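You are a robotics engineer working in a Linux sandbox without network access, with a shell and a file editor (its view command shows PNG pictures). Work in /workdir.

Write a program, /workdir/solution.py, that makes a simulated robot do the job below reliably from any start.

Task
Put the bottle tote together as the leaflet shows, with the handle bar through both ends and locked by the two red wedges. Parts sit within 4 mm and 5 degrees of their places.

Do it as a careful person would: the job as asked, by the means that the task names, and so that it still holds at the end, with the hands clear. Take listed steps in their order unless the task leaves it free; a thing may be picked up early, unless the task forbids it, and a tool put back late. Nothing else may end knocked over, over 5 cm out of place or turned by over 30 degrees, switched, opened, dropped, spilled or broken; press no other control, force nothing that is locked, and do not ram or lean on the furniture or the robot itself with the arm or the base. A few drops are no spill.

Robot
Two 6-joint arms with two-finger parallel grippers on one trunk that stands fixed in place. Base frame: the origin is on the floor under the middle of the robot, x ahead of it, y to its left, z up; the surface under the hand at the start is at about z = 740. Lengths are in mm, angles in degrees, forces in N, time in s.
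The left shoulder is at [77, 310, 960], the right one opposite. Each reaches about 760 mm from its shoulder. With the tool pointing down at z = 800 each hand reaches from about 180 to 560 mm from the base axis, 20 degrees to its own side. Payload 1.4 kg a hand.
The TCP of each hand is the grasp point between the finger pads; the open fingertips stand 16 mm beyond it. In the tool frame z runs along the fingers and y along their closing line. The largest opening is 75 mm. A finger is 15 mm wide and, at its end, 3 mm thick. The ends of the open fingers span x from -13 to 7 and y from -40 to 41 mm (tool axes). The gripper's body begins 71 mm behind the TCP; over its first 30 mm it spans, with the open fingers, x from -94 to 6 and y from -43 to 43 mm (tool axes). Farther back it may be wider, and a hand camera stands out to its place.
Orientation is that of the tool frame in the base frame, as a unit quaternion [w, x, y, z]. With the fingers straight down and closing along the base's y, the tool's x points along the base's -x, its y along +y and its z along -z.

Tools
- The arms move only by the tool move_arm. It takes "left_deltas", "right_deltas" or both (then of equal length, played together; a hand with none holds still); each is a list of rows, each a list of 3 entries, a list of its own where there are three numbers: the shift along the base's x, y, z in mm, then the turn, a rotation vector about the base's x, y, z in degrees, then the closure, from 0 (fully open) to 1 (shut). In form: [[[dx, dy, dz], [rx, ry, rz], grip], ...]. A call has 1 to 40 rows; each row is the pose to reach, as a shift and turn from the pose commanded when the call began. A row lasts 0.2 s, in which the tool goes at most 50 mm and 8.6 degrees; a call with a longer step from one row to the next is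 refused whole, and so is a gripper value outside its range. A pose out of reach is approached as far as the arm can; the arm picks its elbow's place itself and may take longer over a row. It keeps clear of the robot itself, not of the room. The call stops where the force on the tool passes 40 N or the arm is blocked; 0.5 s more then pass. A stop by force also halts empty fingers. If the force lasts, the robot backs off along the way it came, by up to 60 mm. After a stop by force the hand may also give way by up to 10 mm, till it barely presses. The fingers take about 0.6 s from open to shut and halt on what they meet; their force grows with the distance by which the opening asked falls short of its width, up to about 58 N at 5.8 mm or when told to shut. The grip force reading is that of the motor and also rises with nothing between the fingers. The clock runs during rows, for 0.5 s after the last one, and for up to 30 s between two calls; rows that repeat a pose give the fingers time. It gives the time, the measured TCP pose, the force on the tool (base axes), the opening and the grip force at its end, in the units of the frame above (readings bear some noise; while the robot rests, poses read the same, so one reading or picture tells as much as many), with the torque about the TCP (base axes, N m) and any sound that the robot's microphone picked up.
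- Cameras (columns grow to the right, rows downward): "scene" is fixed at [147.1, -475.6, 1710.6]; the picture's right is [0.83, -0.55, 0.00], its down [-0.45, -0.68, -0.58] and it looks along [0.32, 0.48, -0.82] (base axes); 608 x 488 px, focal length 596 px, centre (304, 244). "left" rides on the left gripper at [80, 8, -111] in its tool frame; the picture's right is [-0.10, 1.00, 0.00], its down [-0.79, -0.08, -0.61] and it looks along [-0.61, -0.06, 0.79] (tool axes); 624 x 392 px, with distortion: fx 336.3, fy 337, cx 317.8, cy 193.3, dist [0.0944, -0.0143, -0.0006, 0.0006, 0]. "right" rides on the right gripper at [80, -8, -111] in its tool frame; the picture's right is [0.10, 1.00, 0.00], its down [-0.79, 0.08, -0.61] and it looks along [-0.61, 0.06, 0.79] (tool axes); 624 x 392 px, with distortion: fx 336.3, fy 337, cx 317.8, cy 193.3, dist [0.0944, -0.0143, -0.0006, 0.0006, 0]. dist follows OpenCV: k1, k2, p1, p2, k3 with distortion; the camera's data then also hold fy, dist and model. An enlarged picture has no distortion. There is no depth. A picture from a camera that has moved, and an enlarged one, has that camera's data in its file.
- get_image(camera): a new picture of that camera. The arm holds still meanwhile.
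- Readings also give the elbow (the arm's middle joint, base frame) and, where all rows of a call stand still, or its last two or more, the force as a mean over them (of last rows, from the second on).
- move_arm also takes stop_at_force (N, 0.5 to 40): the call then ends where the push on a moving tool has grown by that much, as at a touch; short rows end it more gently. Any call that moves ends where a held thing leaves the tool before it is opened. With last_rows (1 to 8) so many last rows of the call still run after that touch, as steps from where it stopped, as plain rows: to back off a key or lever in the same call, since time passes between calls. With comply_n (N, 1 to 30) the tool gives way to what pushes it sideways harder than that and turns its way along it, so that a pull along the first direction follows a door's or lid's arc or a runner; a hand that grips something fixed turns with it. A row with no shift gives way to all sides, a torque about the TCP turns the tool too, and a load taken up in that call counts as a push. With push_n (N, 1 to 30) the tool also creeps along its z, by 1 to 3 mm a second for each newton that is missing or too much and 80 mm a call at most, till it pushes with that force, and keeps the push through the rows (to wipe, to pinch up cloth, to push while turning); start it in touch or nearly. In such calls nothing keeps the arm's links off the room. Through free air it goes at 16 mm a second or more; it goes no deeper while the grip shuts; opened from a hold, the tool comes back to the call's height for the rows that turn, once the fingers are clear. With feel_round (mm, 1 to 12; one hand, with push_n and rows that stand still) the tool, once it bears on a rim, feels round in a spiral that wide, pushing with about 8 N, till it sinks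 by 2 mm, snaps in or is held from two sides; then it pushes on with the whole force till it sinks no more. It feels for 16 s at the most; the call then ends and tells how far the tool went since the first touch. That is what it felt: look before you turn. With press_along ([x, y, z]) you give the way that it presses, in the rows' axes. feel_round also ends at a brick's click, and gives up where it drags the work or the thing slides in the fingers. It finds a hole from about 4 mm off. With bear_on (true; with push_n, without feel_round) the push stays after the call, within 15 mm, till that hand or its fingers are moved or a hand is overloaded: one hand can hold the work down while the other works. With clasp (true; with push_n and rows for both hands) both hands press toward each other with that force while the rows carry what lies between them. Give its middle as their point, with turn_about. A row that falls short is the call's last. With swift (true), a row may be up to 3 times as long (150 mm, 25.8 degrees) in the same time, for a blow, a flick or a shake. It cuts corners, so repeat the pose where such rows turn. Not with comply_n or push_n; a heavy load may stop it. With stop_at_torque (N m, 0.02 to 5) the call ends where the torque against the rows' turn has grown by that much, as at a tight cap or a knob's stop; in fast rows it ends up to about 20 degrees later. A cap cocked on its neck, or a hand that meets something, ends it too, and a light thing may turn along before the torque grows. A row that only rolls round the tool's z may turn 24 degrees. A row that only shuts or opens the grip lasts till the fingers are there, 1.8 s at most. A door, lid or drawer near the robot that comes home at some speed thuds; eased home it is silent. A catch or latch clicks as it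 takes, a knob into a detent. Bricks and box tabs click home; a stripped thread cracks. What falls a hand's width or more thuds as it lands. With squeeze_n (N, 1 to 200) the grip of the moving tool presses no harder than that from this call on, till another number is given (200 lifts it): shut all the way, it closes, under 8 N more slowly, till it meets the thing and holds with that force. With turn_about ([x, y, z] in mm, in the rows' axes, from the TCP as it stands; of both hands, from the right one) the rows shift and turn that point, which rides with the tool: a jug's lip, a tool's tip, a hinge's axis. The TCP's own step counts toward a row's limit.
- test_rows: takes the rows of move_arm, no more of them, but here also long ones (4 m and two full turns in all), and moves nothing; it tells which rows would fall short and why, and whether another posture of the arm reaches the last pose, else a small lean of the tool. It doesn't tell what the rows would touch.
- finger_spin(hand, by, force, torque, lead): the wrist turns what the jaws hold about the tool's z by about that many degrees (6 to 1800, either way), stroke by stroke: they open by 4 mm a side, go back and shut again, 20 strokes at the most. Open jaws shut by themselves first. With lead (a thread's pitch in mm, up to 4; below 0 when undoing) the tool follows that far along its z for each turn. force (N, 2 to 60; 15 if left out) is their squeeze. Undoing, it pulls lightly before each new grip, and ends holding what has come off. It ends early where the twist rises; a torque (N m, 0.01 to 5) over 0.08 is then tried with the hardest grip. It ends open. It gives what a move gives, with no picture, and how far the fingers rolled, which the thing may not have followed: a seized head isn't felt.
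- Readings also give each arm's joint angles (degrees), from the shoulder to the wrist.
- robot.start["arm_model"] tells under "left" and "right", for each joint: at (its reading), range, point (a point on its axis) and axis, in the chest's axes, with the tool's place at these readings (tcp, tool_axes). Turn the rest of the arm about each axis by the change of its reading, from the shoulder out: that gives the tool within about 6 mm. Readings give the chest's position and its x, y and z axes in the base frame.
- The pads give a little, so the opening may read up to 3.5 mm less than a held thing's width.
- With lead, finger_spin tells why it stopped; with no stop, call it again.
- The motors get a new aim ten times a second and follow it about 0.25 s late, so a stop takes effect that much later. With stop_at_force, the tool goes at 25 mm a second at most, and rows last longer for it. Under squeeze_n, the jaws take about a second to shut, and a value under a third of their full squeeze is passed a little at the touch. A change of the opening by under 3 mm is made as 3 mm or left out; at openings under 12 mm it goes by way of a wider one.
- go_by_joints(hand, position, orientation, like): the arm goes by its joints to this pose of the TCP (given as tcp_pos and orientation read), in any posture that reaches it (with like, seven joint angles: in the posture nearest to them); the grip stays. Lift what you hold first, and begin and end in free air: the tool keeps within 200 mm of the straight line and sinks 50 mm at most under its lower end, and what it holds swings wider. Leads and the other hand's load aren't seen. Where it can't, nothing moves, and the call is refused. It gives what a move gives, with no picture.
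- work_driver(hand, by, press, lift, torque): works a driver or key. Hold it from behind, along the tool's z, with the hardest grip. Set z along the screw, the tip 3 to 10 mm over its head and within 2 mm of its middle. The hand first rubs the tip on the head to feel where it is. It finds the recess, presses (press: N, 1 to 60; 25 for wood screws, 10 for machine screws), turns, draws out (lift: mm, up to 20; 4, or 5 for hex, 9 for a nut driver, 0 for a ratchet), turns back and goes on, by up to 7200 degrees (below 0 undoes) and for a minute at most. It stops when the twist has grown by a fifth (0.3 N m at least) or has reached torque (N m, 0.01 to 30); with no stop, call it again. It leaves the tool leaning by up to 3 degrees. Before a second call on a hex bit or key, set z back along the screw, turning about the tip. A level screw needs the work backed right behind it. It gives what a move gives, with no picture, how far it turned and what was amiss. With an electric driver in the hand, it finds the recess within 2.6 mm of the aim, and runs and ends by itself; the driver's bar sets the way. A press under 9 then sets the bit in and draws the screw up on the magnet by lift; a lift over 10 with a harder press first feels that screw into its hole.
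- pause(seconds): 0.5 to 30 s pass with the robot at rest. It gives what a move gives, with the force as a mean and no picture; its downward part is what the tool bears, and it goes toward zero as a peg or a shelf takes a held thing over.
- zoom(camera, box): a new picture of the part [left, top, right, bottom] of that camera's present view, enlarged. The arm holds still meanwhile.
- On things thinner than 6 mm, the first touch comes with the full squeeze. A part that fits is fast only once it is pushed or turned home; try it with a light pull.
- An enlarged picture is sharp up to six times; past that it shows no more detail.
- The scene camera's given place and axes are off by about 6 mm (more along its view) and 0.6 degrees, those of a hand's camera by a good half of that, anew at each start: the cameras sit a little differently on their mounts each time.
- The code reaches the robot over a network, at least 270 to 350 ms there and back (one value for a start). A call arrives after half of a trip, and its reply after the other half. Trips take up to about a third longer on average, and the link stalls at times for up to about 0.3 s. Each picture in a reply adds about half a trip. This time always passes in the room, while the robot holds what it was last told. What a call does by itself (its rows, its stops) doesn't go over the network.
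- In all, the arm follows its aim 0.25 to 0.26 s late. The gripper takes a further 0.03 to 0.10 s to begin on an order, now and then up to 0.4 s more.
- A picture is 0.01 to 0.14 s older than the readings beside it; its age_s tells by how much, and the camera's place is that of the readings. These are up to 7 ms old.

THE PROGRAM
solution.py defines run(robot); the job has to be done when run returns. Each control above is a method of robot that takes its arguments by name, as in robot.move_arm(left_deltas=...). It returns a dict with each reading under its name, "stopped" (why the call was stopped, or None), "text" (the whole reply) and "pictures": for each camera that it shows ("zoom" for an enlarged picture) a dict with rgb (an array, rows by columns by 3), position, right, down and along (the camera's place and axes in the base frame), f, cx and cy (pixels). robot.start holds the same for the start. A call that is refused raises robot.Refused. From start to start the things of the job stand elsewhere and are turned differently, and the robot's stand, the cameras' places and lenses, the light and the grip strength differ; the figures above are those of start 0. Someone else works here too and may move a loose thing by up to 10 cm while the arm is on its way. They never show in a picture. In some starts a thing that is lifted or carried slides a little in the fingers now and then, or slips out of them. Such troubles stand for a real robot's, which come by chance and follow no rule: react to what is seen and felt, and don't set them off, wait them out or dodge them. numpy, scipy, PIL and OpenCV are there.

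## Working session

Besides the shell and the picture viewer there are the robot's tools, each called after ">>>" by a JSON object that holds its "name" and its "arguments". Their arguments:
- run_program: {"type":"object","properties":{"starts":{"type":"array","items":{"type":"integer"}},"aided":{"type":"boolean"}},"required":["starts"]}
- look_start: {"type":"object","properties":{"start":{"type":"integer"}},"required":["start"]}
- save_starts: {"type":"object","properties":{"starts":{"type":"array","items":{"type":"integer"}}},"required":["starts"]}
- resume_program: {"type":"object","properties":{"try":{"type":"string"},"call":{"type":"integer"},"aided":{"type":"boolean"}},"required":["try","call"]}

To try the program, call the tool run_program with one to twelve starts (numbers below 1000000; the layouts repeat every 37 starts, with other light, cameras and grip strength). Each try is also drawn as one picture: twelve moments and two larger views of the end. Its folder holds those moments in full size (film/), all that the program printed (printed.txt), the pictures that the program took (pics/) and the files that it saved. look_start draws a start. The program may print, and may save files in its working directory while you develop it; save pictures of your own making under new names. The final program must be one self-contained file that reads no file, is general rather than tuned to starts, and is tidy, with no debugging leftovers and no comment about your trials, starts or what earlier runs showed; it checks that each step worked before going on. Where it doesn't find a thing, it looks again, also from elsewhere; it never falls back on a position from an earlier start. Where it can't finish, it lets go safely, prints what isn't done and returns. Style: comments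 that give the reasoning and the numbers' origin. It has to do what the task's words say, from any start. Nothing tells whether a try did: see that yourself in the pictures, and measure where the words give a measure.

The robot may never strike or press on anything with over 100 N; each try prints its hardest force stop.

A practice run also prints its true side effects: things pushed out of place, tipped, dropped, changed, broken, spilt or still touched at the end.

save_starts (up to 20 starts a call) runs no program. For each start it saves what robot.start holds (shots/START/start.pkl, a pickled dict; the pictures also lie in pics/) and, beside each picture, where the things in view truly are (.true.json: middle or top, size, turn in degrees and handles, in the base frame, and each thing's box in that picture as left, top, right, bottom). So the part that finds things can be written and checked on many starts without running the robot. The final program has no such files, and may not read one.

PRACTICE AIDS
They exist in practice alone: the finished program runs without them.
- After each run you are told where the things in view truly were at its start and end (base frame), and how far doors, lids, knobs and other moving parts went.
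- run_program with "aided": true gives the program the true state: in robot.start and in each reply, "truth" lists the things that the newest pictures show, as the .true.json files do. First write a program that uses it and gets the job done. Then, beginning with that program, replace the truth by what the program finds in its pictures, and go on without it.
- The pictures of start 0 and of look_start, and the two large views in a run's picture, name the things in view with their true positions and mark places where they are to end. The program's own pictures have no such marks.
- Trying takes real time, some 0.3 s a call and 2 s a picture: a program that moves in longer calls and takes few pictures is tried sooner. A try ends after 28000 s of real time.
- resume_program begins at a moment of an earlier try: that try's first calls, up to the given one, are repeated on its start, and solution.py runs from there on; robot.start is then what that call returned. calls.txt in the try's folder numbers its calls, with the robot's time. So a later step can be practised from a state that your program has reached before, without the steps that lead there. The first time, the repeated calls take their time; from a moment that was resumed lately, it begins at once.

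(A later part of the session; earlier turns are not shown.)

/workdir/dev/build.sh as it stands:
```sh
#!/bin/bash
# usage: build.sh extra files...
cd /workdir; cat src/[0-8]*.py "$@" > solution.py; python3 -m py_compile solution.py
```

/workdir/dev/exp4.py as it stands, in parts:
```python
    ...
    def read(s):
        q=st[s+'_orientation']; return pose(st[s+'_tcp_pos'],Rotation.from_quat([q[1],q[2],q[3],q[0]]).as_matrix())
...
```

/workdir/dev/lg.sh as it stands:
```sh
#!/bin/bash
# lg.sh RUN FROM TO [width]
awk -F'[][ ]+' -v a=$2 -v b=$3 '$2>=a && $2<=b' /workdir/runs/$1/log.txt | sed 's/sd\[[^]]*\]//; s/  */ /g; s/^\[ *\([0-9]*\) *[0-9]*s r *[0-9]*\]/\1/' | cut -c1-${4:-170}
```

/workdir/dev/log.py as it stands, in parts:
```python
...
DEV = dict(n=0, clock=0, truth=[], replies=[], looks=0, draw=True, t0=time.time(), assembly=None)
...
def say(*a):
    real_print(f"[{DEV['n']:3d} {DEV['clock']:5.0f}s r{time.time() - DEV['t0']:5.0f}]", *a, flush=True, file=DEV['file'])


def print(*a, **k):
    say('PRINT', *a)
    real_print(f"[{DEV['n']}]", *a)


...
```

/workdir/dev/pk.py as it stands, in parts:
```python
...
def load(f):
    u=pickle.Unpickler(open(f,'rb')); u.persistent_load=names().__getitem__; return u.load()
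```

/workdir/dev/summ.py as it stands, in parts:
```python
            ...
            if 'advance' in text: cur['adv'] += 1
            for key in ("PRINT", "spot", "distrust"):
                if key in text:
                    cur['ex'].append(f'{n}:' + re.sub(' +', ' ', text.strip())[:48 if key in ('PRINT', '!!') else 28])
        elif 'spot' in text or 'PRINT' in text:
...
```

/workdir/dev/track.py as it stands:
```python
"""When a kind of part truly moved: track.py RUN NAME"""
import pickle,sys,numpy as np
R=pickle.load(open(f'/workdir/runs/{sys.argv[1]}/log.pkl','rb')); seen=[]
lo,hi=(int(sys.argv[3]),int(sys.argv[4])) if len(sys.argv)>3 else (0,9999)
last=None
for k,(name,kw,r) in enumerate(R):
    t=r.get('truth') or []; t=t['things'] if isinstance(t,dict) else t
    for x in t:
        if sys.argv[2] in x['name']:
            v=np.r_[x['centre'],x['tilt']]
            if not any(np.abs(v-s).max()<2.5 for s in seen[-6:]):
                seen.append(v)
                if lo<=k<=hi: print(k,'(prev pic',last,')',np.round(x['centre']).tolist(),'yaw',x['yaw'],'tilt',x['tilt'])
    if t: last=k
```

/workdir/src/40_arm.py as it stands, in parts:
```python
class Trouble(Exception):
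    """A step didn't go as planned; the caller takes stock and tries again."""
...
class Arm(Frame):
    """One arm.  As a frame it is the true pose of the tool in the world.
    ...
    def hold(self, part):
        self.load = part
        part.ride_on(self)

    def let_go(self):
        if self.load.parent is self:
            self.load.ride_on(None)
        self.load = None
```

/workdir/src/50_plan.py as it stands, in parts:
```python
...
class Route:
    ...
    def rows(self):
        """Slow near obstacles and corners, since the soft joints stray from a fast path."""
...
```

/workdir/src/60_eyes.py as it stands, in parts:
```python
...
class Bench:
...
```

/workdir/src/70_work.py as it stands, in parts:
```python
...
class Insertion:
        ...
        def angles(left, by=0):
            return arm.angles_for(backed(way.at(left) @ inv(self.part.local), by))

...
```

```bash
cd /workdir && cat > dev/inject.py <<'E'


# ======================= development: deliberate drops, to exercise the recovery =======================
LIMIT = 1500
real_move = Arm.move
DEV['dropped'] = set()


def dropping_move(self, angles=(), opening=None, rest=0):
    if 'rng' not in DEV:
        DEV['rng'] = np.random.default_rng(int(abs(self.robot.start['left_tcp_pos'][0] * 10 + self.robot.start['right_tcp_pos'][2] * 1000)) + SALT)
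    rng = DEV['rng']
    if self.load and DEV.get('carrying') and len(angles) > 10 and self.asked < 1 and self.load.name not in DEV['dropped']:
        DEV['dropped'].add(self.load.name)
        if rng.random() < CHANCE:
            real_move(self, angles[:rng.integers(3, len(angles))])
            say('INJECTED DROP of', self.load.name, 'at', self.load.centre)
            part = self.load
            self.let_go()
            real_move(self, opening=self.opening + 25, rest=4)
            real_move(self, opening=0, rest=4)
            if not self.empty:
                say('   (still held)')
                self.hold(part)
                raise Trouble('still held')
            part.lost = True
            raise Trouble("the part slipped out of the fingers")
    return real_move(self, angles, opening, rest)


Arm.move = dropping_move
real_travel = Bench.travel


def marked_travel(self, *a, **k):
    DEV['carrying'] = True
    try:
        return real_travel(self, *a, **k)
    finally:
        DEV['carrying'] = False


Bench.travel = marked_travel
SALT, CHANCE = 0, 0.4
E
python3 - <<'E'
s=open('/workdir/dev/summ.py').read()
s=s.replace('for key in ("PRINT", "spot", "distrust"):','for key in ("PRINT", "spot", "DRAG", "INJECTED"):').replace("if key in text:","if key in text and 'slipped' not in text:").replace("[:48 if key in ('PRINT', '!!') else 28]",".replace('PRINT ','').replace('INJECTED DROP of','DROP')[:44 if key != 'spot' else 38]")
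s=s.replace("cur['ex'].append(f'{n}:' + re.sub(' +', ' ', text.strip())","cur['ex'].append(f'{n}:' + re.sub(r'\\.\\d*','',re.sub(' +', ' ', text.strip()))")
open('/workdir/dev/summ.py','w').write(s)
E
dev/build.sh dev/log.py dev/inject.py && rm -rf dev/src_019 && cp -r src dev/src_019 && echo built
```

```text
built
```

>>> {"name": "run_program", "arguments": {"starts": [37,38,39,40,41,42,43,44,45,46,50,55], "aided": true}}

```text
start 37: the program ran to its end; ended at 1447 s after 532 calls; force stops 0; side effects: none; picture: runs/019_start37/film.png
truly, at the start (base frame, mm): tote end middle [460.0, 320.0, 849.0], turned 0.0 degrees; tote end middle [460.0, 255.0, 849.0], turned 0.0 degrees; long divider middle [505.0, -280.0, 793.0], turned -90.0 degrees; short divider middle [450.0, 190.0, 789.0], turned 0.0 degrees; side rail middle [395.0, -280.0, 775.0], turned -90.0 degrees; side rail middle [450.0, -280.0, 775.0], turned -90.0 degrees; handle bar middle [640.0, -280.0, 778.0], turned -90.0 degrees; tusk wedge middle [405.0, 385.0, 790.0], turned 0.0 degrees; tusk wedge middle [475.0, 385.0, 790.0], turned 0.0 degrees; tote floor middle [475.0, 0.0, 764.0], turned -90.0 degrees; tote board middle [520.0, 0.0, 764.0], turned -90.0 degrees
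truly, at the end (base frame, mm): tote end middle [476.0, 93.0, 859.0], turned 0.0 degrees; tote end middle [476.0, -94.0, 859.0], turned 0.0 degrees; long divider middle [476.0, 0.0, 803.0], turned -90.0 degrees; short divider middle [476.0, 0.0, 807.0], turned 3.0 degrees; side rail middle [408.0, 0.0, 833.0], turned -90.0 degrees; side rail middle [544.0, -1.0, 833.0], turned -90.0 degrees; handle bar middle [476.0, -1.0, 926.0], turned -90.0 degrees; tusk wedge middle [477.0, -108.0, 939.0], turned 0.0 degrees; tusk wedge middle [477.0, 106.0, 939.0], turned 0.0 degrees
[41] the part slipped out of the fingers
[132] the part slipped out of the fingers
[195] the part slipped out of the fingers
[256] the part slipped out of the fingers
[300] the rail 1 has slid in the fingers
[429] the part slipped out of the fingers

start 38: the program ran to its end; ended at 1944 s after 647 calls; force stops 0; side effects: none; picture: runs/019_start38/film.png
truly, at the start (base frame, mm): tote end middle [460.0, 320.0, 849.0], turned 0.0 degrees; tote end middle [460.0, 255.0, 849.0], turned 0.0 degrees; long divider middle [505.0, -280.0, 793.0], turned -90.0 degrees; short divider middle [450.0, 190.0, 789.0], turned 0.0 degrees; side rail middle [337.0, -307.0, 745.0], turned 92.0 degrees; side rail middle [450.0, -280.0, 775.0], turned -90.0 degrees; handle bar middle [640.0, -280.0, 778.0], turned -90.0 degrees; tusk wedge middle [405.0, 385.0, 790.0], turned 0.0 degrees; tusk wedge middle [475.0, 385.0, 790.0], turned 0.0 degrees
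truly, at the end (base frame, mm): tote end middle [476.0, 94.0, 859.0], turned 0.0 degrees; tote end middle [476.0, -94.0, 859.0], turned 0.0 degrees; long divider middle [476.0, -1.0, 803.0], turned -90.0 degrees; short divider middle [476.0, 0.0, 807.0], turned 0.0 degrees; side rail middle [408.0, 0.0, 833.0], turned -90.0 degrees; side rail middle [544.0, 0.0, 833.0], turned -90.0 degrees; handle bar middle [476.0, 1.0, 926.0], turned -90.0 degrees; tusk wedge middle [477.0, 108.0, 939.0], turned -179.0 degrees; tusk wedge middle [476.0, -106.0, 939.0], turned 180.0 degrees
[193] the right arm can't reach there
[309] the bar has slid in the fingers
[405] the part slipped out of the fingers
[424] the part slipped out of the fingers
[484] there is no grasp that gets the wedge to its place
[513] the part slipped out of the fingers
[568] there is no grasp that gets the wedge to its place

start 39: the program ran to its end; ended at 1051 s after 341 calls; force stops 0; side effects: none; picture: runs/019_start39/film.png
truly, at the start (base frame, mm): tote end middle [460.0, 370.0, 849.0], turned 0.0 degrees; tote end middle [460.0, 305.0, 849.0], turned 0.0 degrees; long divider middle [505.0, -230.0, 793.0], turned -90.0 degrees; short divider middle [450.0, 240.0, 789.0], turned 0.0 degrees; side rail middle [339.0, -296.0, 755.0], turned 115.0 degrees; side rail middle [450.0, -230.0, 775.0], turned -90.0 degrees; handle bar middle [640.0, -230.0, 778.0], turned -90.0 degrees; tusk wedge middle [405.0, 435.0, 790.0], turned 0.0 degrees; tusk wedge middle [475.0, 435.0, 790.0], turned 0.0 degrees
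truly, at the end (base frame, mm): tote end middle [475.0, -45.0, 859.0], turned 0.0 degrees; tote end middle [476.0, 144.0, 859.0], turned 0.0 degrees; long divider middle [476.0, 48.0, 803.0], turned -90.0 degrees; short divider middle [163.0, -51.0, 746.0], turned -90.0 degrees; side rail middle [339.0, -296.0, 755.0], turned 114.0 degrees; side rail middle [450.0, -230.0, 775.0], turned -90.0 degrees; handle bar middle [640.0, -230.0, 778.0], turned -90.0 degrees; tusk wedge middle [405.0, 435.0, 790.0], turned 0.0 degrees; tusk wedge middle [475.0, 435.0, 790.0], turned 0.0 degrees; tote floor middle [475.0, 49.0, 764.0], turned -90.0 degrees; tote board middle [520.0, 50.0, 764.0], turned -90.0 degrees
[74] the part slipped out of the fingers
[177] the part slipped out of the fingers
[206] the fingers shut to 0 mm on a width of 68 mm
[209] the short divider has moved
[220] the fingers shut to 0 mm on a width of 68 mm
[223] the short divider has moved
[223] there is no grasp that gets the short divider to its place
[254] the fingers shut to 0 mm on a width of 68 mm
[256] the short divider has moved
[260] the short divider has moved
[271] the fingers shut to 0 mm on a width of 68 mm
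[282] the fingers shut to 0 mm on a width of 68 mm
[285] the short divider isn't where it was
[312] the fingers shut to 17 mm on a width of 68 mm
[315] the short divider isn't where it was
[318] the left arm was stopped: out of reach
[335] Not finished: the short divider couldn't be put in.  Still to go in: short divider, rail, rail, handle bar, wedge, wedge
[341] the left arm was stopped: out of reach

start 40: the program ran to its end; ended at 1805 s after 639 calls; force stops 0; side effects: none; picture: runs/019_start40/film.png
truly, at the start (base frame, mm): tote end middle [510.0, 370.0, 849.0], turned 0.0 degrees; tote end middle [510.0, 305.0, 849.0], turned 0.0 degrees; long divider middle [555.0, -230.0, 793.0], turned -90.0 degrees; short divider middle [500.0, 240.0, 789.0], turned 0.0 degrees; side rail middle [445.0, -230.0, 775.0], turned -90.0 degrees; side rail middle [621.0, -221.0, 775.0], turned -91.0 degrees; handle bar middle [690.0, -230.0, 778.0], turned -90.0 degrees; tusk wedge middle [455.0, 435.0, 790.0], turned 0.0 degrees; tusk wedge middle [525.0, 435.0, 790.0], turned 0.0 degrees
truly, at the end (base frame, mm): tote end middle [525.0, -44.0, 859.0], turned 0.0 degrees; tote end middle [526.0, 144.0, 859.0], turned 0.0 degrees; long divider middle [525.0, 51.0, 803.0], turned 90.0 degrees; short divider middle [525.0, 50.0, 807.0], turned -180.0 degrees; side rail middle [594.0, 49.0, 833.0], turned -90.0 degrees; side rail middle [457.0, 50.0, 833.0], turned -90.0 degrees; handle bar middle [526.0, 50.0, 926.0], turned -90.0 degrees; tusk wedge middle [525.0, -57.0, 939.0], turned -3.0 degrees; tusk wedge middle [527.0, 157.0, 939.0], turned 0.0 degrees
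[123] the part slipped out of the fingers
[158] the part slipped out of the fingers
[213] the long divider has slid in the fingers
[259] the part slipped out of the fingers

start 41: the program ran to its end; ended at 1516 s after 552 calls; force stops 0; side effects: none; picture: runs/019_start41/film.png
truly, at the start (base frame, mm): tote end middle [460.0, 320.0, 849.0], turned 0.0 degrees; tote end middle [460.0, 255.0, 849.0], turned 0.0 degrees; long divider middle [505.0, -280.0, 793.0], turned -90.0 degrees; short divider middle [450.0, 190.0, 789.0], turned 0.0 degrees; side rail middle [395.0, -280.0, 775.0], turned -90.0 degrees; side rail middle [566.0, -301.0, 775.0], turned 110.0 degrees; handle bar middle [640.0, -280.0, 778.0], turned -90.0 degrees; tusk wedge middle [405.0, 385.0, 790.0], turned 0.0 degrees; tusk wedge middle [475.0, 385.0, 790.0], turned 0.0 degrees
truly, at the end (base frame, mm): tote end middle [476.0, 94.0, 859.0], turned 0.0 degrees; tote end middle [475.0, -94.0, 859.0], turned 0.0 degrees; long divider middle [476.0, 1.0, 803.0], turned 90.0 degrees; short divider middle [476.0, 0.0, 807.0], turned 0.0 degrees; side rail middle [543.0, 0.0, 833.0], turned -90.0 degrees; side rail middle [408.0, 0.0, 833.0], turned -90.0 degrees; handle bar middle [475.0, 0.0, 926.0], turned -90.0 degrees; tusk wedge middle [476.0, 106.0, 939.0], turned -1.0 degrees; tusk wedge middle [475.0, -107.0, 939.0], turned 0.0 degrees
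[43] the part slipped out of the fingers
[103] the part slipped out of the fingers
[170] the part slipped out of the fingers
[235] the short divider has slid in the fingers
[370] the part slipped out of the fingers
[384] the part slipped out of the fingers
[395] the bar has moved

start 42: the program ran to its end; ended at 4022 s after 1501 calls; force stops 0; side effects: wj end is still touched; picture: runs/019_start42/film.png
truly, at the start (base frame, mm): tote end middle [510.0, 320.0, 849.0], turned 0.0 degrees; tote end middle [510.0, 255.0, 849.0], turned 0.0 degrees; long divider middle [555.0, -280.0, 793.0], turned -90.0 degrees; short divider middle [500.0, 190.0, 789.0], turned 0.0 degrees; side rail middle [445.0, -280.0, 775.0], turned -90.0 degrees; side rail middle [500.0, -280.0, 775.0], turned -90.0 degrees; handle bar middle [690.0, -280.0, 778.0], turned -90.0 degrees; tusk wedge middle [455.0, 385.0, 790.0], turned 0.0 degrees; tusk wedge middle [525.0, 385.0, 790.0], turned 0.0 degrees
truly, at the end (base frame, mm): tote end middle [491.0, 219.0, 849.0], turned 2.0 degrees; tote end middle [523.0, -98.0, 870.0], turned 0.0 degrees; long divider middle [560.0, -379.0, 793.0], turned -88.0 degrees; short divider middle [486.0, 85.0, 789.0], turned 2.0 degrees; side rail middle [450.0, -383.0, 775.0], turned -88.0 degrees; side rail middle [505.0, -381.0, 775.0], turned -88.0 degrees; handle bar middle [695.0, -373.0, 778.0], turned -88.0 degrees; tusk wedge middle [434.0, 282.0, 790.0], turned 2.0 degrees; tusk wedge middle [504.0, 285.0, 790.0], turned 2.0 degrees; tote floor middle [519.0, -101.0, 764.0], turned -88.0 degrees; tote board middle [564.0, -99.0, 764.0], turned -88.0 degrees; yellow scrap pan middle [790.0, -270.0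, 754.0], turned -90.0 degrees; tote leaflet middle [845.0, 92.0, 873.0], turned -87.0 degrees
[46] the far end has slid in the fingers
[54] the far end has slid in the fingers
[131] the end doesn't go in
[204] the end doesn't go in
[279] the end doesn't go in
[353] the end doesn't go in
[428] the end doesn't go in
[527] the end doesn't go in
[690] the end doesn't go in
[876] the end doesn't go in
[1040] the end doesn't go in
[1113] the end doesn't go in
[1290] the end doesn't go in
[1384] the end doesn't go in
1501 solution.py", line 2605, in dropping_move
    return real_move(self, angles, opening, rest)
  File "solution.py", line 961, in move
    reply = self.robot.move_arm(**{self.side + "_deltas": rows})
  File "solution.py", line 2426, in call
    raise RuntimeError('call limit')
RuntimeError: call limit

start 43: the program ran to its end; ended at 1258 s after 483 calls; force stops 0; side effects: none; picture: runs/019_start43/film.png
truly, at the start (base frame, mm): tote end middle [460.0, 320.0, 849.0], turned 0.0 degrees; tote end middle [460.0, 255.0, 849.0], turned 0.0 degrees; long divider middle [505.0, -280.0, 793.0], turned -90.0 degrees; short divider middle [450.0, 190.0, 789.0], turned 0.0 degrees; side rail middle [395.0, -280.0, 775.0], turned -90.0 degrees; side rail middle [573.0, -263.0, 775.0], turned 104.0 degrees; handle bar middle [640.0, -280.0, 778.0], turned -90.0 degrees; tusk wedge middle [405.0, 385.0, 790.0], turned 0.0 degrees; tusk wedge middle [475.0, 385.0, 790.0], turned 0.0 degrees
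truly, at the end (base frame, mm): tote end middle [475.0, 94.0, 859.0], turned 0.0 degrees; tote end middle [475.0, -94.0, 859.0], turned 0.0 degrees; long divider middle [475.0, 1.0, 803.0], turned -90.0 degrees; short divider middle [476.0, 0.0, 807.0], turned 0.0 degrees; side rail middle [543.0, 0.0, 833.0], turned -90.0 degrees; side rail middle [408.0, 0.0, 833.0], turned -90.0 degrees; handle bar middle [475.0, 0.0, 926.0], turned -90.0 degrees; tusk wedge middle [475.0, 106.0, 939.0], turned 0.0 degrees; tusk wedge middle [476.0, -107.0, 939.0], turned -1.0 degrees
[239] the part slipped out of the fingers
[424] the part slipped out of the fingers

start 44: the program ran to its end; ended at 1247 s after 475 calls; force stops 0; side effects: none; picture: runs/019_start44/film.png
truly, at the start (base frame, mm): tote end middle [460.0, 320.0, 849.0], turned 0.0 degrees; tote end middle [460.0, 255.0, 849.0], turned 0.0 degrees; long divider middle [505.0, -280.0, 793.0], turned -90.0 degrees; short divider middle [450.0, 190.0, 789.0], turned 0.0 degrees; side rail middle [395.0, -280.0, 775.0], turned -90.0 degrees; side rail middle [450.0, -280.0, 775.0], turned -90.0 degrees; handle bar middle [640.0, -280.0, 778.0], turned -90.0 degrees; tusk wedge middle [405.0, 385.0, 790.0], turned 0.0 degrees; tusk wedge middle [475.0, 385.0, 790.0], turned 0.0 degrees; tote floor middle [475.0, 0.0, 764.0], turned -90.0 degrees; tote board middle [520.0, 0.0, 764.0], turned -90.0 degrees
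truly, at the end (base frame, mm): tote end middle [475.0, 93.0, 859.0], turned 0.0 degrees; tote end middle [476.0, -95.0, 859.0], turned 0.0 degrees; long divider middle [476.0, 0.0, 803.0], turned -90.0 degrees; short divider middle [476.0, -1.0, 807.0], turned 0.0 degrees; side rail middle [544.0, -1.0, 833.0], turned 90.0 degrees; side rail middle [408.0, -1.0, 833.0], turned 90.0 degrees; handle bar middle [476.0, -1.0, 926.0], turned -90.0 degrees; tusk wedge middle [476.0, 106.0, 939.0], turned 0.0 degrees; tusk wedge middle [477.0, -109.0, 939.0], turned -1.0 degrees
[38] still held
[45] the far end has slid in the fingers
[192] the part slipped out of the fingers
[207] the part slipped out of the fingers

start 45: the program ran to its end; ended at 1742 s after 623 calls; force stops 0; side effects: none; picture: runs/019_start45/film.png
truly, at the start (base frame, mm): tote end middle [460.0, 320.0, 849.0], turned 0.0 degrees; tote end middle [460.0, 255.0, 849.0], turned 0.0 degrees; long divider middle [505.0, -280.0, 793.0], turned -90.0 degrees; short divider middle [450.0, 190.0, 789.0], turned 0.0 degrees; side rail middle [572.0, -340.0, 775.0], turned -105.0 degrees; side rail middle [450.0, -280.0, 775.0], turned -90.0 degrees; handle bar middle [640.0, -280.0, 778.0], turned -90.0 degrees; tusk wedge middle [405.0, 385.0, 790.0], turned 0.0 degrees; tusk wedge middle [475.0, 385.0, 790.0], turned 0.0 degrees; tote floor middle [475.0, 0.0, 764.0], turned -90.0 degrees; tote board middle [520.0, 0.0, 764.0], turned -90.0 degrees
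truly, at the end (base frame, mm): tote end middle [476.0, 94.0, 859.0], turned 0.0 degrees; tote end middle [476.0, -94.0, 859.0], turned 0.0 degrees; long divider middle [476.0, 1.0, 803.0], turned -90.0 degrees; short divider middle [476.0, 0.0, 807.0], turned 0.0 degrees; side rail middle [544.0, 0.0, 833.0], turned -90.0 degrees; side rail middle [408.0, 0.0, 833.0], turned -90.0 degrees; handle bar middle [476.0, 0.0, 926.0], turned -90.0 degrees; tusk wedge middle [476.0, -108.0, 939.0], turned 0.0 degrees; tusk wedge middle [476.0, 106.0, 939.0], turned -1.0 degrees
[42] the part slipped out of the fingers
[133] the part slipped out of the fingers
[213] the part slipped out of the fingers
[470] the part slipped out of the fingers

start 46: the program ran to its end; ended at 1406 s after 542 calls; force stops 0; side effects: none; picture: runs/019_start46/film.png
truly, at the start (base frame, mm): tote end middle [510.0, 320.0, 849.0], turned 0.0 degrees; tote end middle [510.0, 255.0, 849.0], turned 0.0 degrees; long divider middle [555.0, -280.0, 793.0], turned -90.0 degrees; short divider middle [500.0, 190.0, 789.0], turned 0.0 degrees; side rail middle [445.0, -280.0, 775.0], turned -90.0 degrees; side rail middle [633.0, -317.0, 775.0], turned 104.0 degrees; handle bar middle [690.0, -280.0, 778.0], turned -90.0 degrees; tusk wedge middle [455.0, 385.0, 790.0], turned 0.0 degrees; tusk wedge middle [525.0, 385.0, 790.0], turned 0.0 degrees
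truly, at the end (base frame, mm): tote end middle [526.0, 94.0, 859.0], turned 0.0 degrees; tote end middle [526.0, -94.0, 859.0], turned 0.0 degrees; long divider middle [526.0, -1.0, 803.0], turned -90.0 degrees; short divider middle [526.0, -1.0, 807.0], turned 0.0 degrees; side rail middle [594.0, 0.0, 833.0], turned -90.0 degrees; side rail middle [457.0, 0.0, 833.0], turned -90.0 degrees; handle bar middle [526.0, 0.0, 926.0], turned 90.0 degrees; tusk wedge middle [527.0, 108.0, 939.0], turned 0.0 degrees; tusk wedge middle [526.0, -107.0, 939.0], turned 0.0 degrees
[117] the part slipped out of the fingers
[198] the part slipped out of the fingers
[205] there is no grasp that gets the short divider to its place

start 50: the program ran to its end; ended at 2195 s after 689 calls; force stops 0; side effects: none; picture: runs/019_start50/film.png
truly, at the start (base frame, mm): tote end middle [460.0, 420.0, 849.0], turned 0.0 degrees; tote end middle [460.0, 355.0, 849.0], turned 0.0 degrees; long divider middle [505.0, -180.0, 793.0], turned -90.0 degrees; short divider middle [450.0, 290.0, 789.0], turned 0.0 degrees; side rail middle [395.0, -215.0, 775.0], turned 90.0 degrees; side rail middle [450.0, -180.0, 775.0], turned -90.0 degrees; handle bar middle [640.0, -180.0, 778.0], turned -90.0 degrees; tusk wedge middle [405.0, 485.0, 790.0], turned 0.0 degrees; tusk wedge middle [475.0, 485.0, 790.0], turned 0.0 degrees
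truly, at the end (base frame, mm): tote end middle [475.0, 7.0, 859.0], turned 0.0 degrees; tote end middle [476.0, 195.0, 859.0], turned 0.0 degrees; long divider middle [475.0, 101.0, 803.0], turned -90.0 degrees; short divider middle [475.0, 100.0, 807.0], turned 0.0 degrees; side rail middle [408.0, 100.0, 833.0], turned 90.0 degrees; side rail middle [543.0, 100.0, 833.0], turned 90.0 degrees; handle bar middle [476.0, 101.0, 926.0], turned -91.0 degrees; tusk wedge middle [425.0, 327.0, 766.0], turned -90.0 degrees
[111] the part slipped out of the fingers
[249] the rail 2 has slid in the fingers
[475] the part slipped out of the fingers
[494] the part slipped out of the fingers
[539] there is no grasp that gets the wedge to its place
[689] Not finished: the wedge is nowhere to be seen.  Still to go in: wedge

start 55: the program ran to its end; ended at 1864 s after 653 calls; force stops 0; side effects: none; picture: runs/019_start55/film.png
truly, at the start (base frame, mm): tote end middle [510.0, 420.0, 849.0], turned 0.0 degrees; tote end middle [510.0, 355.0, 849.0], turned 0.0 degrees; long divider middle [555.0, -180.0, 793.0], turned -90.0 degrees; short divider middle [500.0, 290.0, 789.0], turned 0.0 degrees; side rail middle [421.0, -216.0, 775.0], turned 105.0 degrees; side rail middle [500.0, -180.0, 775.0], turned -90.0 degrees; handle bar middle [690.0, -180.0, 778.0], turned -90.0 degrees; tusk wedge middle [455.0, 485.0, 790.0], turned 0.0 degrees; tusk wedge middle [525.0, 485.0, 790.0], turned 0.0 degrees
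truly, at the end (base frame, mm): tote end middle [526.0, 6.0, 859.0], turned 0.0 degrees; tote end middle [526.0, 194.0, 859.0], turned 0.0 degrees; long divider middle [525.0, 100.0, 803.0], turned -90.0 degrees; short divider middle [525.0, 100.0, 807.0], turned -1.0 degrees; side rail middle [458.0, 100.0, 833.0], turned -90.0 degrees; side rail middle [594.0, 100.0, 833.0], turned -90.0 degrees; handle bar middle [526.0, 99.0, 926.0], turned 90.0 degrees; tusk wedge middle [526.0, -8.0, 939.0], turned -2.0 degrees; tusk wedge middle [527.0, 206.0, 939.0], turned 0.0 degrees
[238] the part slipped out of the fingers
[298] the rail 2 has slid in the fingers
[458] the fingers shut to 0 mm on a width of 22 mm
[462] the bar has moved
[473] the fingers shut to 0 mm on a width of 20 mm
[477] the bar has moved
```

```bash
cd /workdir && python3 dev/track.py 019_start42 "tote floor" 0 200; python3 dev/track.py 019_start42 "long divider" 0 200; dev/lg.sh 019_start42 1 62 150 | grep -v "^28 .*\(rail\|wedge\|divider\|bar\|end \[\)" | head -48
```

```text
2 (prev pic 1 ) [525.0, 0.0, 764.0] yaw -90.0 tilt 0
40 (prev pic 39 ) [518.0, -99.0, 764.0] yaw -88.0 tilt 0
0 (prev pic None ) [555.0, -280.0, 793.0] yaw -90.0 tilt 0
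40 (prev pic 39 ) [559.0, -378.0, 793.0] yaw -88.0 tilt 0
3 look l:173/0.79
5 look l:145/0.69
7 look l:157/0.88
10 look l:147/0.84
13 look l:167/0.83
17 look r:181/0.83
19 look r:163/0.96
22 look r:247/0.85
24 look r:195/0.95
26 look r:169/0.88
30 stand [528.4 -3.3 755.1] floor [ 0. -0. -0.] yaw -0.0 up [0. 0.]
30 left errors [-0.2 -0.1 0.1 3.5 -0.8 0.5 17.3 0.6 -1.7 -7.1 1.2 1.3 -0.1 0.3 -0. 0. -0. -0. 0. -0. 0. ] tint [-0.07, 0.07]
30 right errors [-0.4 -0.1 0.3 0.8 0. -3. 5.7 0.8 0.1 -2.7 2.5 -0.4 -0.1 -0.1 -0.1 0. 0. 0. -0. 0. 0. ] tint [-0.06, 0.08]
30 far end [-15. 255. 93.6] yaw -0.0 up [-0. -0.] ERR [-0. 0. -0.4] yaw -0.0 truetilt 0
30 near end [-15. 320. 93.6] yaw -0.0 up [-0. 0.] ERR [-0. -0. -0.4] yaw -0.0 truetilt 0
30 long divider [ 30. -280. 38.1] yaw -90.0 up [-0. -0.1] ERR [-0. -0. 0.1] yaw 0.0 truetilt 0
30 short divider [-25. 189.9 34.1] yaw -0.0 up [0. 0.1] ERR [-0. -0.1 0.1] yaw -0.0 truetilt 0
30 rail 1 [ -79.9 -280.2 19.9] yaw -90.0 up [ 0.2 -0.1] ERR [ 0.1 -0.2 -0.1] yaw -0.0 truetilt 0
30 rail 2 [ -24.9 -280.3 19.9] yaw -90.0 up [ 0.1 -0.1] ERR [ 0.1 -0.3 -0.1] yaw 0.0 truetilt 0
30 bar [ 165.2 -279.9 23. ] yaw -90.0 up [-0.6 0.1] ERR [ 0.2 0.1 -0. ] yaw -0.0 truetilt 0
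30 wedge 1 [-69.9 385. 35. ] yaw -0.1 up [0. 0.5] ERR [ 0.1 0. -0. ] yaw -0.1 truetilt 0
30 wedge 2 [ 0.2 385. 35. ] yaw 0.3 up [-0.2 -0. ] ERR [ 0.2 -0. -0. ] yaw 0.3 truetilt 0
30 end TAKE left far end cost 1.9 act 0.0 at [-19. 0. 107.] z [0.94, 0.0, -0.34] x [-0.3 0. -0.9] open 34 back 60.0
34 look l:177/0.90 s:233/0.93 | far end 143/0.89 w0.72 [-15. 254.9 93.5] yaw 0.1 up [ 0. -0.] ERR [ 0. -0.1 -0.5] yaw 0.1 truetilt 0
38 gripped 11.5 of 12.0 lag [-0. -0.1 0. 0.3 0.1 -0. ]
39 end PUT left far end cost 1.9 act 0.0 at [-19. 0. 107.] z [0.94, -0.0, -0.34] x [-0.3 -0. -0.9] open 28 back 60.0
41 watcher [ -80.5 -244.3 331.4]
45 look l:7/0.35 r:48/0.15 s:70/0.44 | far end 77/0.80 w0.19 [ 6.1 41.8 142.6] yaw 7.4 up [ 5.5 -34. ] ERR [ 0.1 -1.2 -0.4] yaw 0.4 truetilt 36
46 PRINT the far end has slid in the fingers
46 end PUT left far end cost 4.5 act 0.0 at [-15. -1. 140.] z [0.94, 0.03, -0.33] x [-0.3 -0.2 -0.9] open 28 back 60.0
49 watcher [ 32.8 -267.6 330.2]
53 look l:14/0.78 r:102/0.35 s:32/0.16 | far end 139/0.76 w0.17 [ 2.6 -104.8 142. ] yaw 5.6 up [-3.7 9.2] ERR [ 0.6 -0.8 1. ] yaw -0.4 truetilt 10
54 PRINT the far end has slid in the fingers
54 end PUT left far end cost 5.1 act 0.0 at [-15. 0. 135.] z [0.93, 0.0, -0.37] x [-0.4 -0. -0.9] open 28 back 60.0
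57 watcher [-173.8 -243.1 277.9]
61 look l:18/0.95 r:140/0.38 s:61/0.29 | far end 200/0.89 w0.55 [ -0.7 -96.8 139.6] yaw -0.0 up [-0.5 0.6] ERR [0.3 0.2 0.6] yaw -0.0 truetilt 1
61 left 36.9 astray 3.7 mates [ 0. -0. 9.] [0. 0.]
62 advance [13] -> left 13.9 astray 0.5
```

View /workdir/runs/019_start42/film.png

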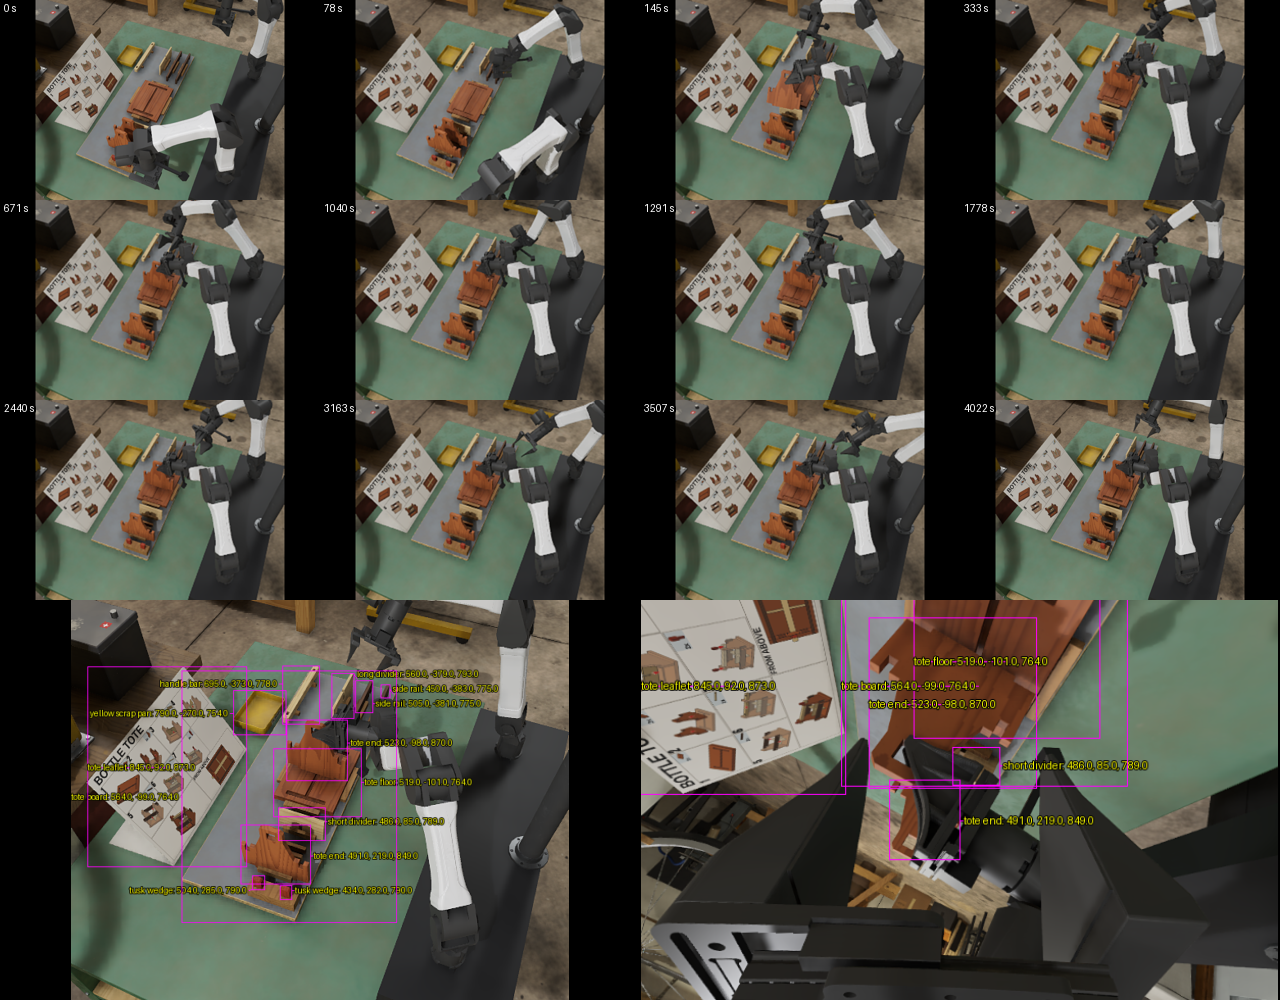

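```bash
cd /workdir && cat > dev/t41.py <<'E'
import pickle,sys,numpy as np
np.set_printoptions(precision=0,suppress=True,linewidth=200)
R=pickle.load(open(f'runs/{sys.argv[1]}/log.pkl','rb'))
for k in range(int(sys.argv[2]),int(sys.argv[3])+1):
    name,kw,r=R[k]
    if name!='move_arm': print(k,name); continue
    key=list(kw)[0]; s=key.split('_')[0]; rows=kw[key]
    print(k,s,len(rows),'rows; t',r['clock'],'tcp',r[s+'_tcp_pos'],'F',r[s+'_force'],'M',r[s+'_torque'],'open',r[s+'_opening'],'joints',r[s+'_joint angles'],r['stopped'])
    if len(sys.argv)>4: print('    ',' '.join(str(np.round(x[0]+x[1]).astype(int).tolist()) for x in rows[::max(1,len(rows)//12)]+rows[-1:]))
E
python3 dev/t41.py 019_start42 38 46 rows; python3 dev/track.py 019_start42 "tote end" 0 56;  python3 dev/track.py 019_start42 "short div" 0 56
```

```text
38 left 3 rows; t 127.6 tcp [486.0, 254.0, 876.6] F [-0.6, -0.1, -0.1] M [-0.01, -0.04, 0.01] open 11.5 joints [9.6, 17.4, 0.0, 149.8, -60.6, 99.9, 3.9] None
     [0, 0, 0, 0, 0, 0] [0, 0, 0, 0, 0, 0] [0, 0, 0, 0, 0, 0] [0, 0, 0, 0, 0, 0]
39 left 7 rows; t 129.8 tcp [486.5, 254.2, 913.4] F [0.2, -0.3, -1.8] M [0.01, 0.01, -0.06] open 11.5 joints [9.6, 7.9, 0.0, 147.7, -49.1, 99.9, 3.6] None
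     [6, 0, 20, 0, -3, 0] [6, 0, 26, 0, -3, 0] [6, 0, 32, 0, -3, 0] [6, 0, 38, 0, -3, 0] [6, 0, 44, 0, -3, 0] [5, 0, 50, 0, -3, 0] [5, 0, 50, 0, -3, 0] [5, 0, 50, 0, -3, 0]
40 left 29 rows; t 137.7 tcp [513.9, 3.3, 940.9] F [0.7, 13.3, 9.0] M [2.04, 0.47, -0.73] open 14.7 joints [49.1, 41.0, 0.0, 85.2, -0.6, 156.0, 8.9] None
     [3, -2, 7, 1, 0, 1] [9, -8, 26, 4, 0, 2] [12, -17, 57, 8, 0, 5] [15, -24, 54, 7, 0, 5] [26, -50, 52, 6, 1, 4] [33, -72, 51, 5, 1, 4] [39, -94, 49, 4, 2, 4] [44, -116, 47, 3, 2, 4] [48, -148, 43, 2, 2, 3] [49, -200, 35, 1, 3, 2] [43, -254, 25, -1, 3, 2] [31, -303, 14, -2, 3, 1] [16, -341, 4, -3, 3, 1] [9, -358, 0, -4, 3, 0] [9, -358, 0, -4, 3, 0] [9, -358, 0, -4, 3, 0]
41 right 20 rows; t 143.1 tcp [505.2, -201.0, 972.0] F [-0.7, 0.8, 0.0] M [-0.02, 0.01, -0.03] open 74.9 joints [-6.4, 46.3, 0.0, 60.6, 74.0, 40.7, 49.1] None
     [11, 1, -3, 1, -1, 0] [25, 2, -5, 2, -2, 1] [48, 7, -8, 4, -4, 1] [79, 15, -13, 7, -7, 2] [108, 27, -18, 10, -9, 3] [137, 42, -22, 14, -11, 4] [164, 59, -26, 18, -12, 5] [190, 79, -31, 21, -13, 5] [214, 101, -35, 26, -13, 6] [236, 126, -39, 30, -13, 7] [256, 152, -43, 34, -13, 7] [274, 180, -48, 38, -12, 7] [289, 210, -52, 42, -11, 8] [302, 240, -57, 46, -10, 8] [311, 272, -61, 51, -8, 8] [319, 304, -66, 55, -5, 8] [323, 331, -70, 58, -3, 8] [323, 333, -70, 58, -3, 8] [323, 333, -70, 58, -3, 8] [323, 333, -70, 58, -3, 8] [323, 333, -70, 58, -3, 8]
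42 get_image
43 zoom
44 get_image
45 zoom
46 left 6 rows; t 157.4 tcp [508.9, 17.8, 949.3] F [-1.4, 3.1, -0.9] M [0.23, 0.05, -0.11] open 11.5 joints [48.9, 40.1, 0.0, 84.8, 3.7, 158.4, 7.1] None
     [3, 27, 8, 7, 0, 3] [7, 54, 16, 14, 1, 7] [10, 81, 23, 21, 1, 10] [13, 107, 31, 27, 2, 14] [13, 107, 37, 27, 2, 14] [13, 107, 37, 27, 2, 14] [13, 107, 37, 27, 2, 14]
0 (prev pic None ) [510.0, 320.0, 849.0] yaw 0.0 tilt 0
0 (prev pic None ) [510.0, 255.0, 849.0] yaw 0.0 tilt 0
39 (prev pic 38 ) [503.0, 255.0, 859.0] yaw 0.0 tilt 2
40 (prev pic 39 ) [491.0, 220.0, 849.0] yaw 2.0 tilt 0
40 (prev pic 39 ) [532.0, 43.0, 899.0] yaw 7.0 tilt 35
46 (prev pic 45 ) [528.0, 49.0, 907.0] yaw 11.0 tilt 34
48 (prev pic 47 ) [527.0, -104.0, 897.0] yaw 6.0 tilt 10
54 (prev pic 53 ) [527.0, -106.0, 904.0] yaw 5.0 tilt 10
56 (prev pic 55 ) [524.0, -97.0, 895.0] yaw 0.0 tilt 1
0 (prev pic None ) [500.0, 190.0, 789.0] yaw 0.0 tilt 0
40 (prev pic 39 ) [486.0, 85.0, 789.0] yaw 2.0 tilt 9
```

View /workdir/runs/019_start42/L045.jpg

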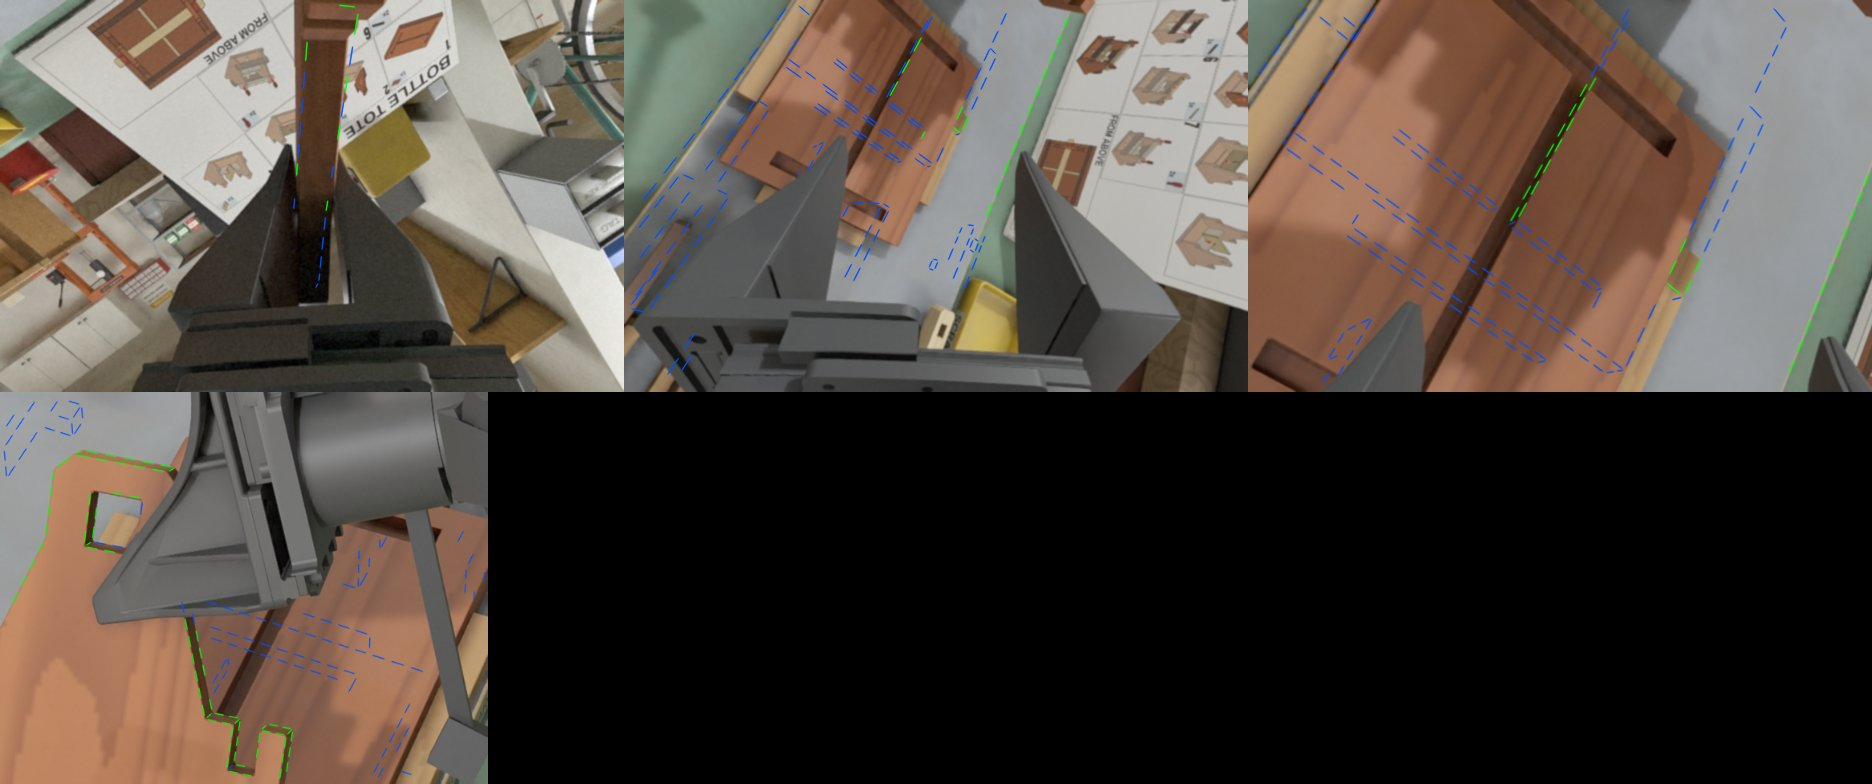

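```bash
cd /workdir && cat > dev/t42.py <<'E'
"""True slides of held parts, call by call (short moves only), forces at the ends of calls, and things that moved untouched."""
import pickle,sys,glob,numpy as np
from scipy.spatial.transform import Rotation as Ro
np.set_printoptions(precision=0,suppress=True,linewidth=200)
FM=[]
for f in sorted(glob.glob(sys.argv[1]+'/log.pkl')):
    R=pickle.load(open(f,'rb')); prev=None; out=[]
    for k,(name,kw,r) in enumerate(R):
        if name!='move_arm': continue
        t=r.get('truth') or []; t=t['things'] if isinstance(t,dict) else t
        s=list(kw)[0].split('_')[0]; rows=kw[s+'_deltas']; p=np.array(r[s+'_tcp_pos']); w,x,y,z=r[s+'_orientation']; Q=Ro.from_quat([x,y,z,w]).as_matrix()
        held=rows[-1][2]>.99 and r[s+'_opening']>4
        if np.linalg.norm(rows[-1][0])>80: FM.append((held,np.linalg.norm(r[s+'_force']),np.linalg.norm(r[s+'_torque']),f[5:-8],k))
        t=[x for x in t if x['name'] in ("tote end","long divider","short divider","side rail","handle bar","tusk wedge")]
        if held and t and prev and prev[0]==s:
            _,name0,loc0,p0=prev
            c=[(np.linalg.norm((x['centre']-p)@Q-loc0),(x['centre']-p)@Q) for x in t if x['name']==name0]
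            if c:
                d,loc=min(c,key=lambda c:c[0])
                if 6+.012*np.linalg.norm(p-p0)<d<120: out.append(f'{k}:{name0.split()[-1]} {d:.0f}mm in {np.linalg.norm(p-p0):.0f}')
                prev=(s,name0,loc,p)
        elif held and t and not prev:
            x=min(t,key=lambda x:np.linalg.norm(x['centre']-p)); prev=(s,x['name'],(x['centre']-p)@Q,p)
        elif not held and prev and prev[0]==s: prev=None
    if out: print(f[5:-8],'; '.join(out)[:170])
for h in (0,1):
    a=np.array([x[1:3] for x in FM if x[0]==h]); print('held',h,len(a),np.percentile(a,[50,90,99,99.8],axis=0).round(2).tolist())
print([(round(x[1],1),round(x[2],2),x[3],x[4]) for x in sorted(FM,key=lambda x:-x[2])[:8]])
E
python3 dev/t42.py 'runs/01[789]_*'
```

```text
017_start1 220:rail 19mm in 38; 312:end 72mm in 72; 333:end 14mm in 16; 337:end 7mm in 7; 338:end 10mm in 10; 339:end 9mm in 9; 340:end 9mm in 9; 341:end 10mm in 10; 344:end 10mm in
017_start10 209:rail 14mm in 328
017_start11 240:rail 10mm in 274
017_start13 38:end 11mm in 409; 111:divider 20mm in 362; 121:divider 10mm in 40; 356:rail 101mm in 101; 362:rail 19mm in 17; 365:rail 8mm in 8; 384:rail 21mm in 318
017_start15 108:divider 11mm in 337
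017_start17 101:divider 26mm in 353; 110:divider 12mm in 44; 177:rail 16mm in 356; 178:rail 25mm in 220; 447:rail 10mm in 236; 468:end 18mm in 18; 474:end 8mm in 8; 479:end 11mm in 1
017_start18 222:rail 11mm in 353; 375:rail 9mm in 23
017_start4 126:divider 15mm in 335; 183:divider 8mm in 48; 352:rail 10mm in 284
017_start6 113:divider 20mm in 328; 123:divider 10mm in 43; 205:rail 16mm in 316; 252:rail 14mm in 363; 253:rail 17mm in 295; 304:bar 15mm in 212
017_start7 122:divider 15mm in 351; 201:rail 13mm in 313; 245:rail 13mm in 300
017_start9 39:end 29mm in 36
018_start1 312:bar 10mm in 24; 315:bar 12mm in 256
018_start13 109:divider 21mm in 362; 119:divider 10mm in 42; 196:rail 37mm in 36; 197:rail 58mm in 318; 265:rail 17mm in 343; 392:wedge 13mm in 253
018_start15 127:divider 11mm in 338; 304:bar 15mm in 212
018_start17 113:divider 24mm in 355; 122:divider 12mm in 38; 194:rail 22mm in 198; 314:bar 17mm in 203
018_start18 137:divider 21mm in 36
018_start19 119:divider 14mm in 361; 216:rail 13mm in 332; 346:bar 15mm in 418
018_start2 37:end 35mm in 437; 83:end 17mm in 172; 119:divider 12mm in 333; 129:divider 8mm in 39; 159:divider 14mm in 216; 327:bar 11mm in 215; 350:bar 26mm in 174; 455:wedge 29mm 
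018_start4 120:divider 13mm in 338; 131:divider 7mm in 47
018_start6 100:divider 20mm in 328; 110:divider 10mm in 38; 155:end 8mm in 7; 235:rail 12mm in 315; 284:rail 12mm in 301; 322:bar 14mm in 212
018_start9 316:bar 14mm in 191; 422:wedge 14mm in 421; 461:wedge 11mm in 316
019_start37 151:divider 11mm in 321
019_start38 38:end 15mm in 349
019_start39 40:end 37mm in 437; 72:end 13mm in 142; 132:divider 11mm in 349; 142:divider 7mm in 62; 336:divider 27mm in 349
019_start40 206:divider 11mm in 138; 283:end 10mm in 8
019_start41 188:divider 12mm in 93; 198:divider 7mm in 41; 227:divider 22mm in 36
019_start42 39:end 28mm in 37; 40:end 17mm in 254; 46:end 13mm in 17; 48:end 13mm in 125
019_start43 110:divider 21mm in 329; 119:divider 10mm in 44; 191:rail 17mm in 314; 254:rail 11mm in 238; 255:rail 16mm in 154; 298:bar 17mm in 214
019_start44 110:divider 11mm in 321; 190:rail 10mm in 286; 222:rail 11mm in 360; 313:rail 9mm in 41
019_start45 96:end 10mm in 233; 169:divider 8mm in 119; 253:divider 9mm in 140; 360:rail 10mm in 304; 493:wedge 14mm in 323; 567:wedge 15mm in 165
019_start46 39:end 11mm in 343; 241:divider 12mm in 116; 403:bar 11mm in 189; 461:wedge 12mm in 360
019_start50 128:divider 21mm in 363; 140:divider 11mm in 39; 240:rail 35mm in 36; 241:rail 55mm in 325; 252:rail 27mm in 291; 344:rail 16mm in 338; 404:bar 9mm in 202; 492:wedge 15mm
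019_start55 235:rail 36mm in 35; 236:rail 93mm in 273; 289:end 24mm in 24; 290:end 34mm in 36; 298:end 6mm in 5; 303:end 117mm in 144; 305:end 25mm in 28; 571:wedge 10mm in 291
held 0 2293 [[0.91, 0.03], [1.66, 0.05], [3.08, 0.08], [3.71, 0.09]]
held 1 434 [[1.23, 0.04], [2.3, 0.09], [3.74, 0.14], [5.58, 0.52]]
[(np.float64(16.1), np.float64(2.22), '019_start42', 40), (np.float64(3.5), np.float64(0.26), '019_start42', 46), (np.float64(2.7), np.float64(0.24), '019_start39', 316), (np.float64(2.0), np.float64(0.23), '019_start39', 318), (np.float64(1.0), np.float64(0.2), '019_start50', 241), (np.float64(1.3), np.float64(0.17), '019_start44', 39), (np.float64(1.1), np.float64(0.14), '017_start4', 395), (np.float64(1.4), np.float64(0.14), '019_start46', 403)]
```

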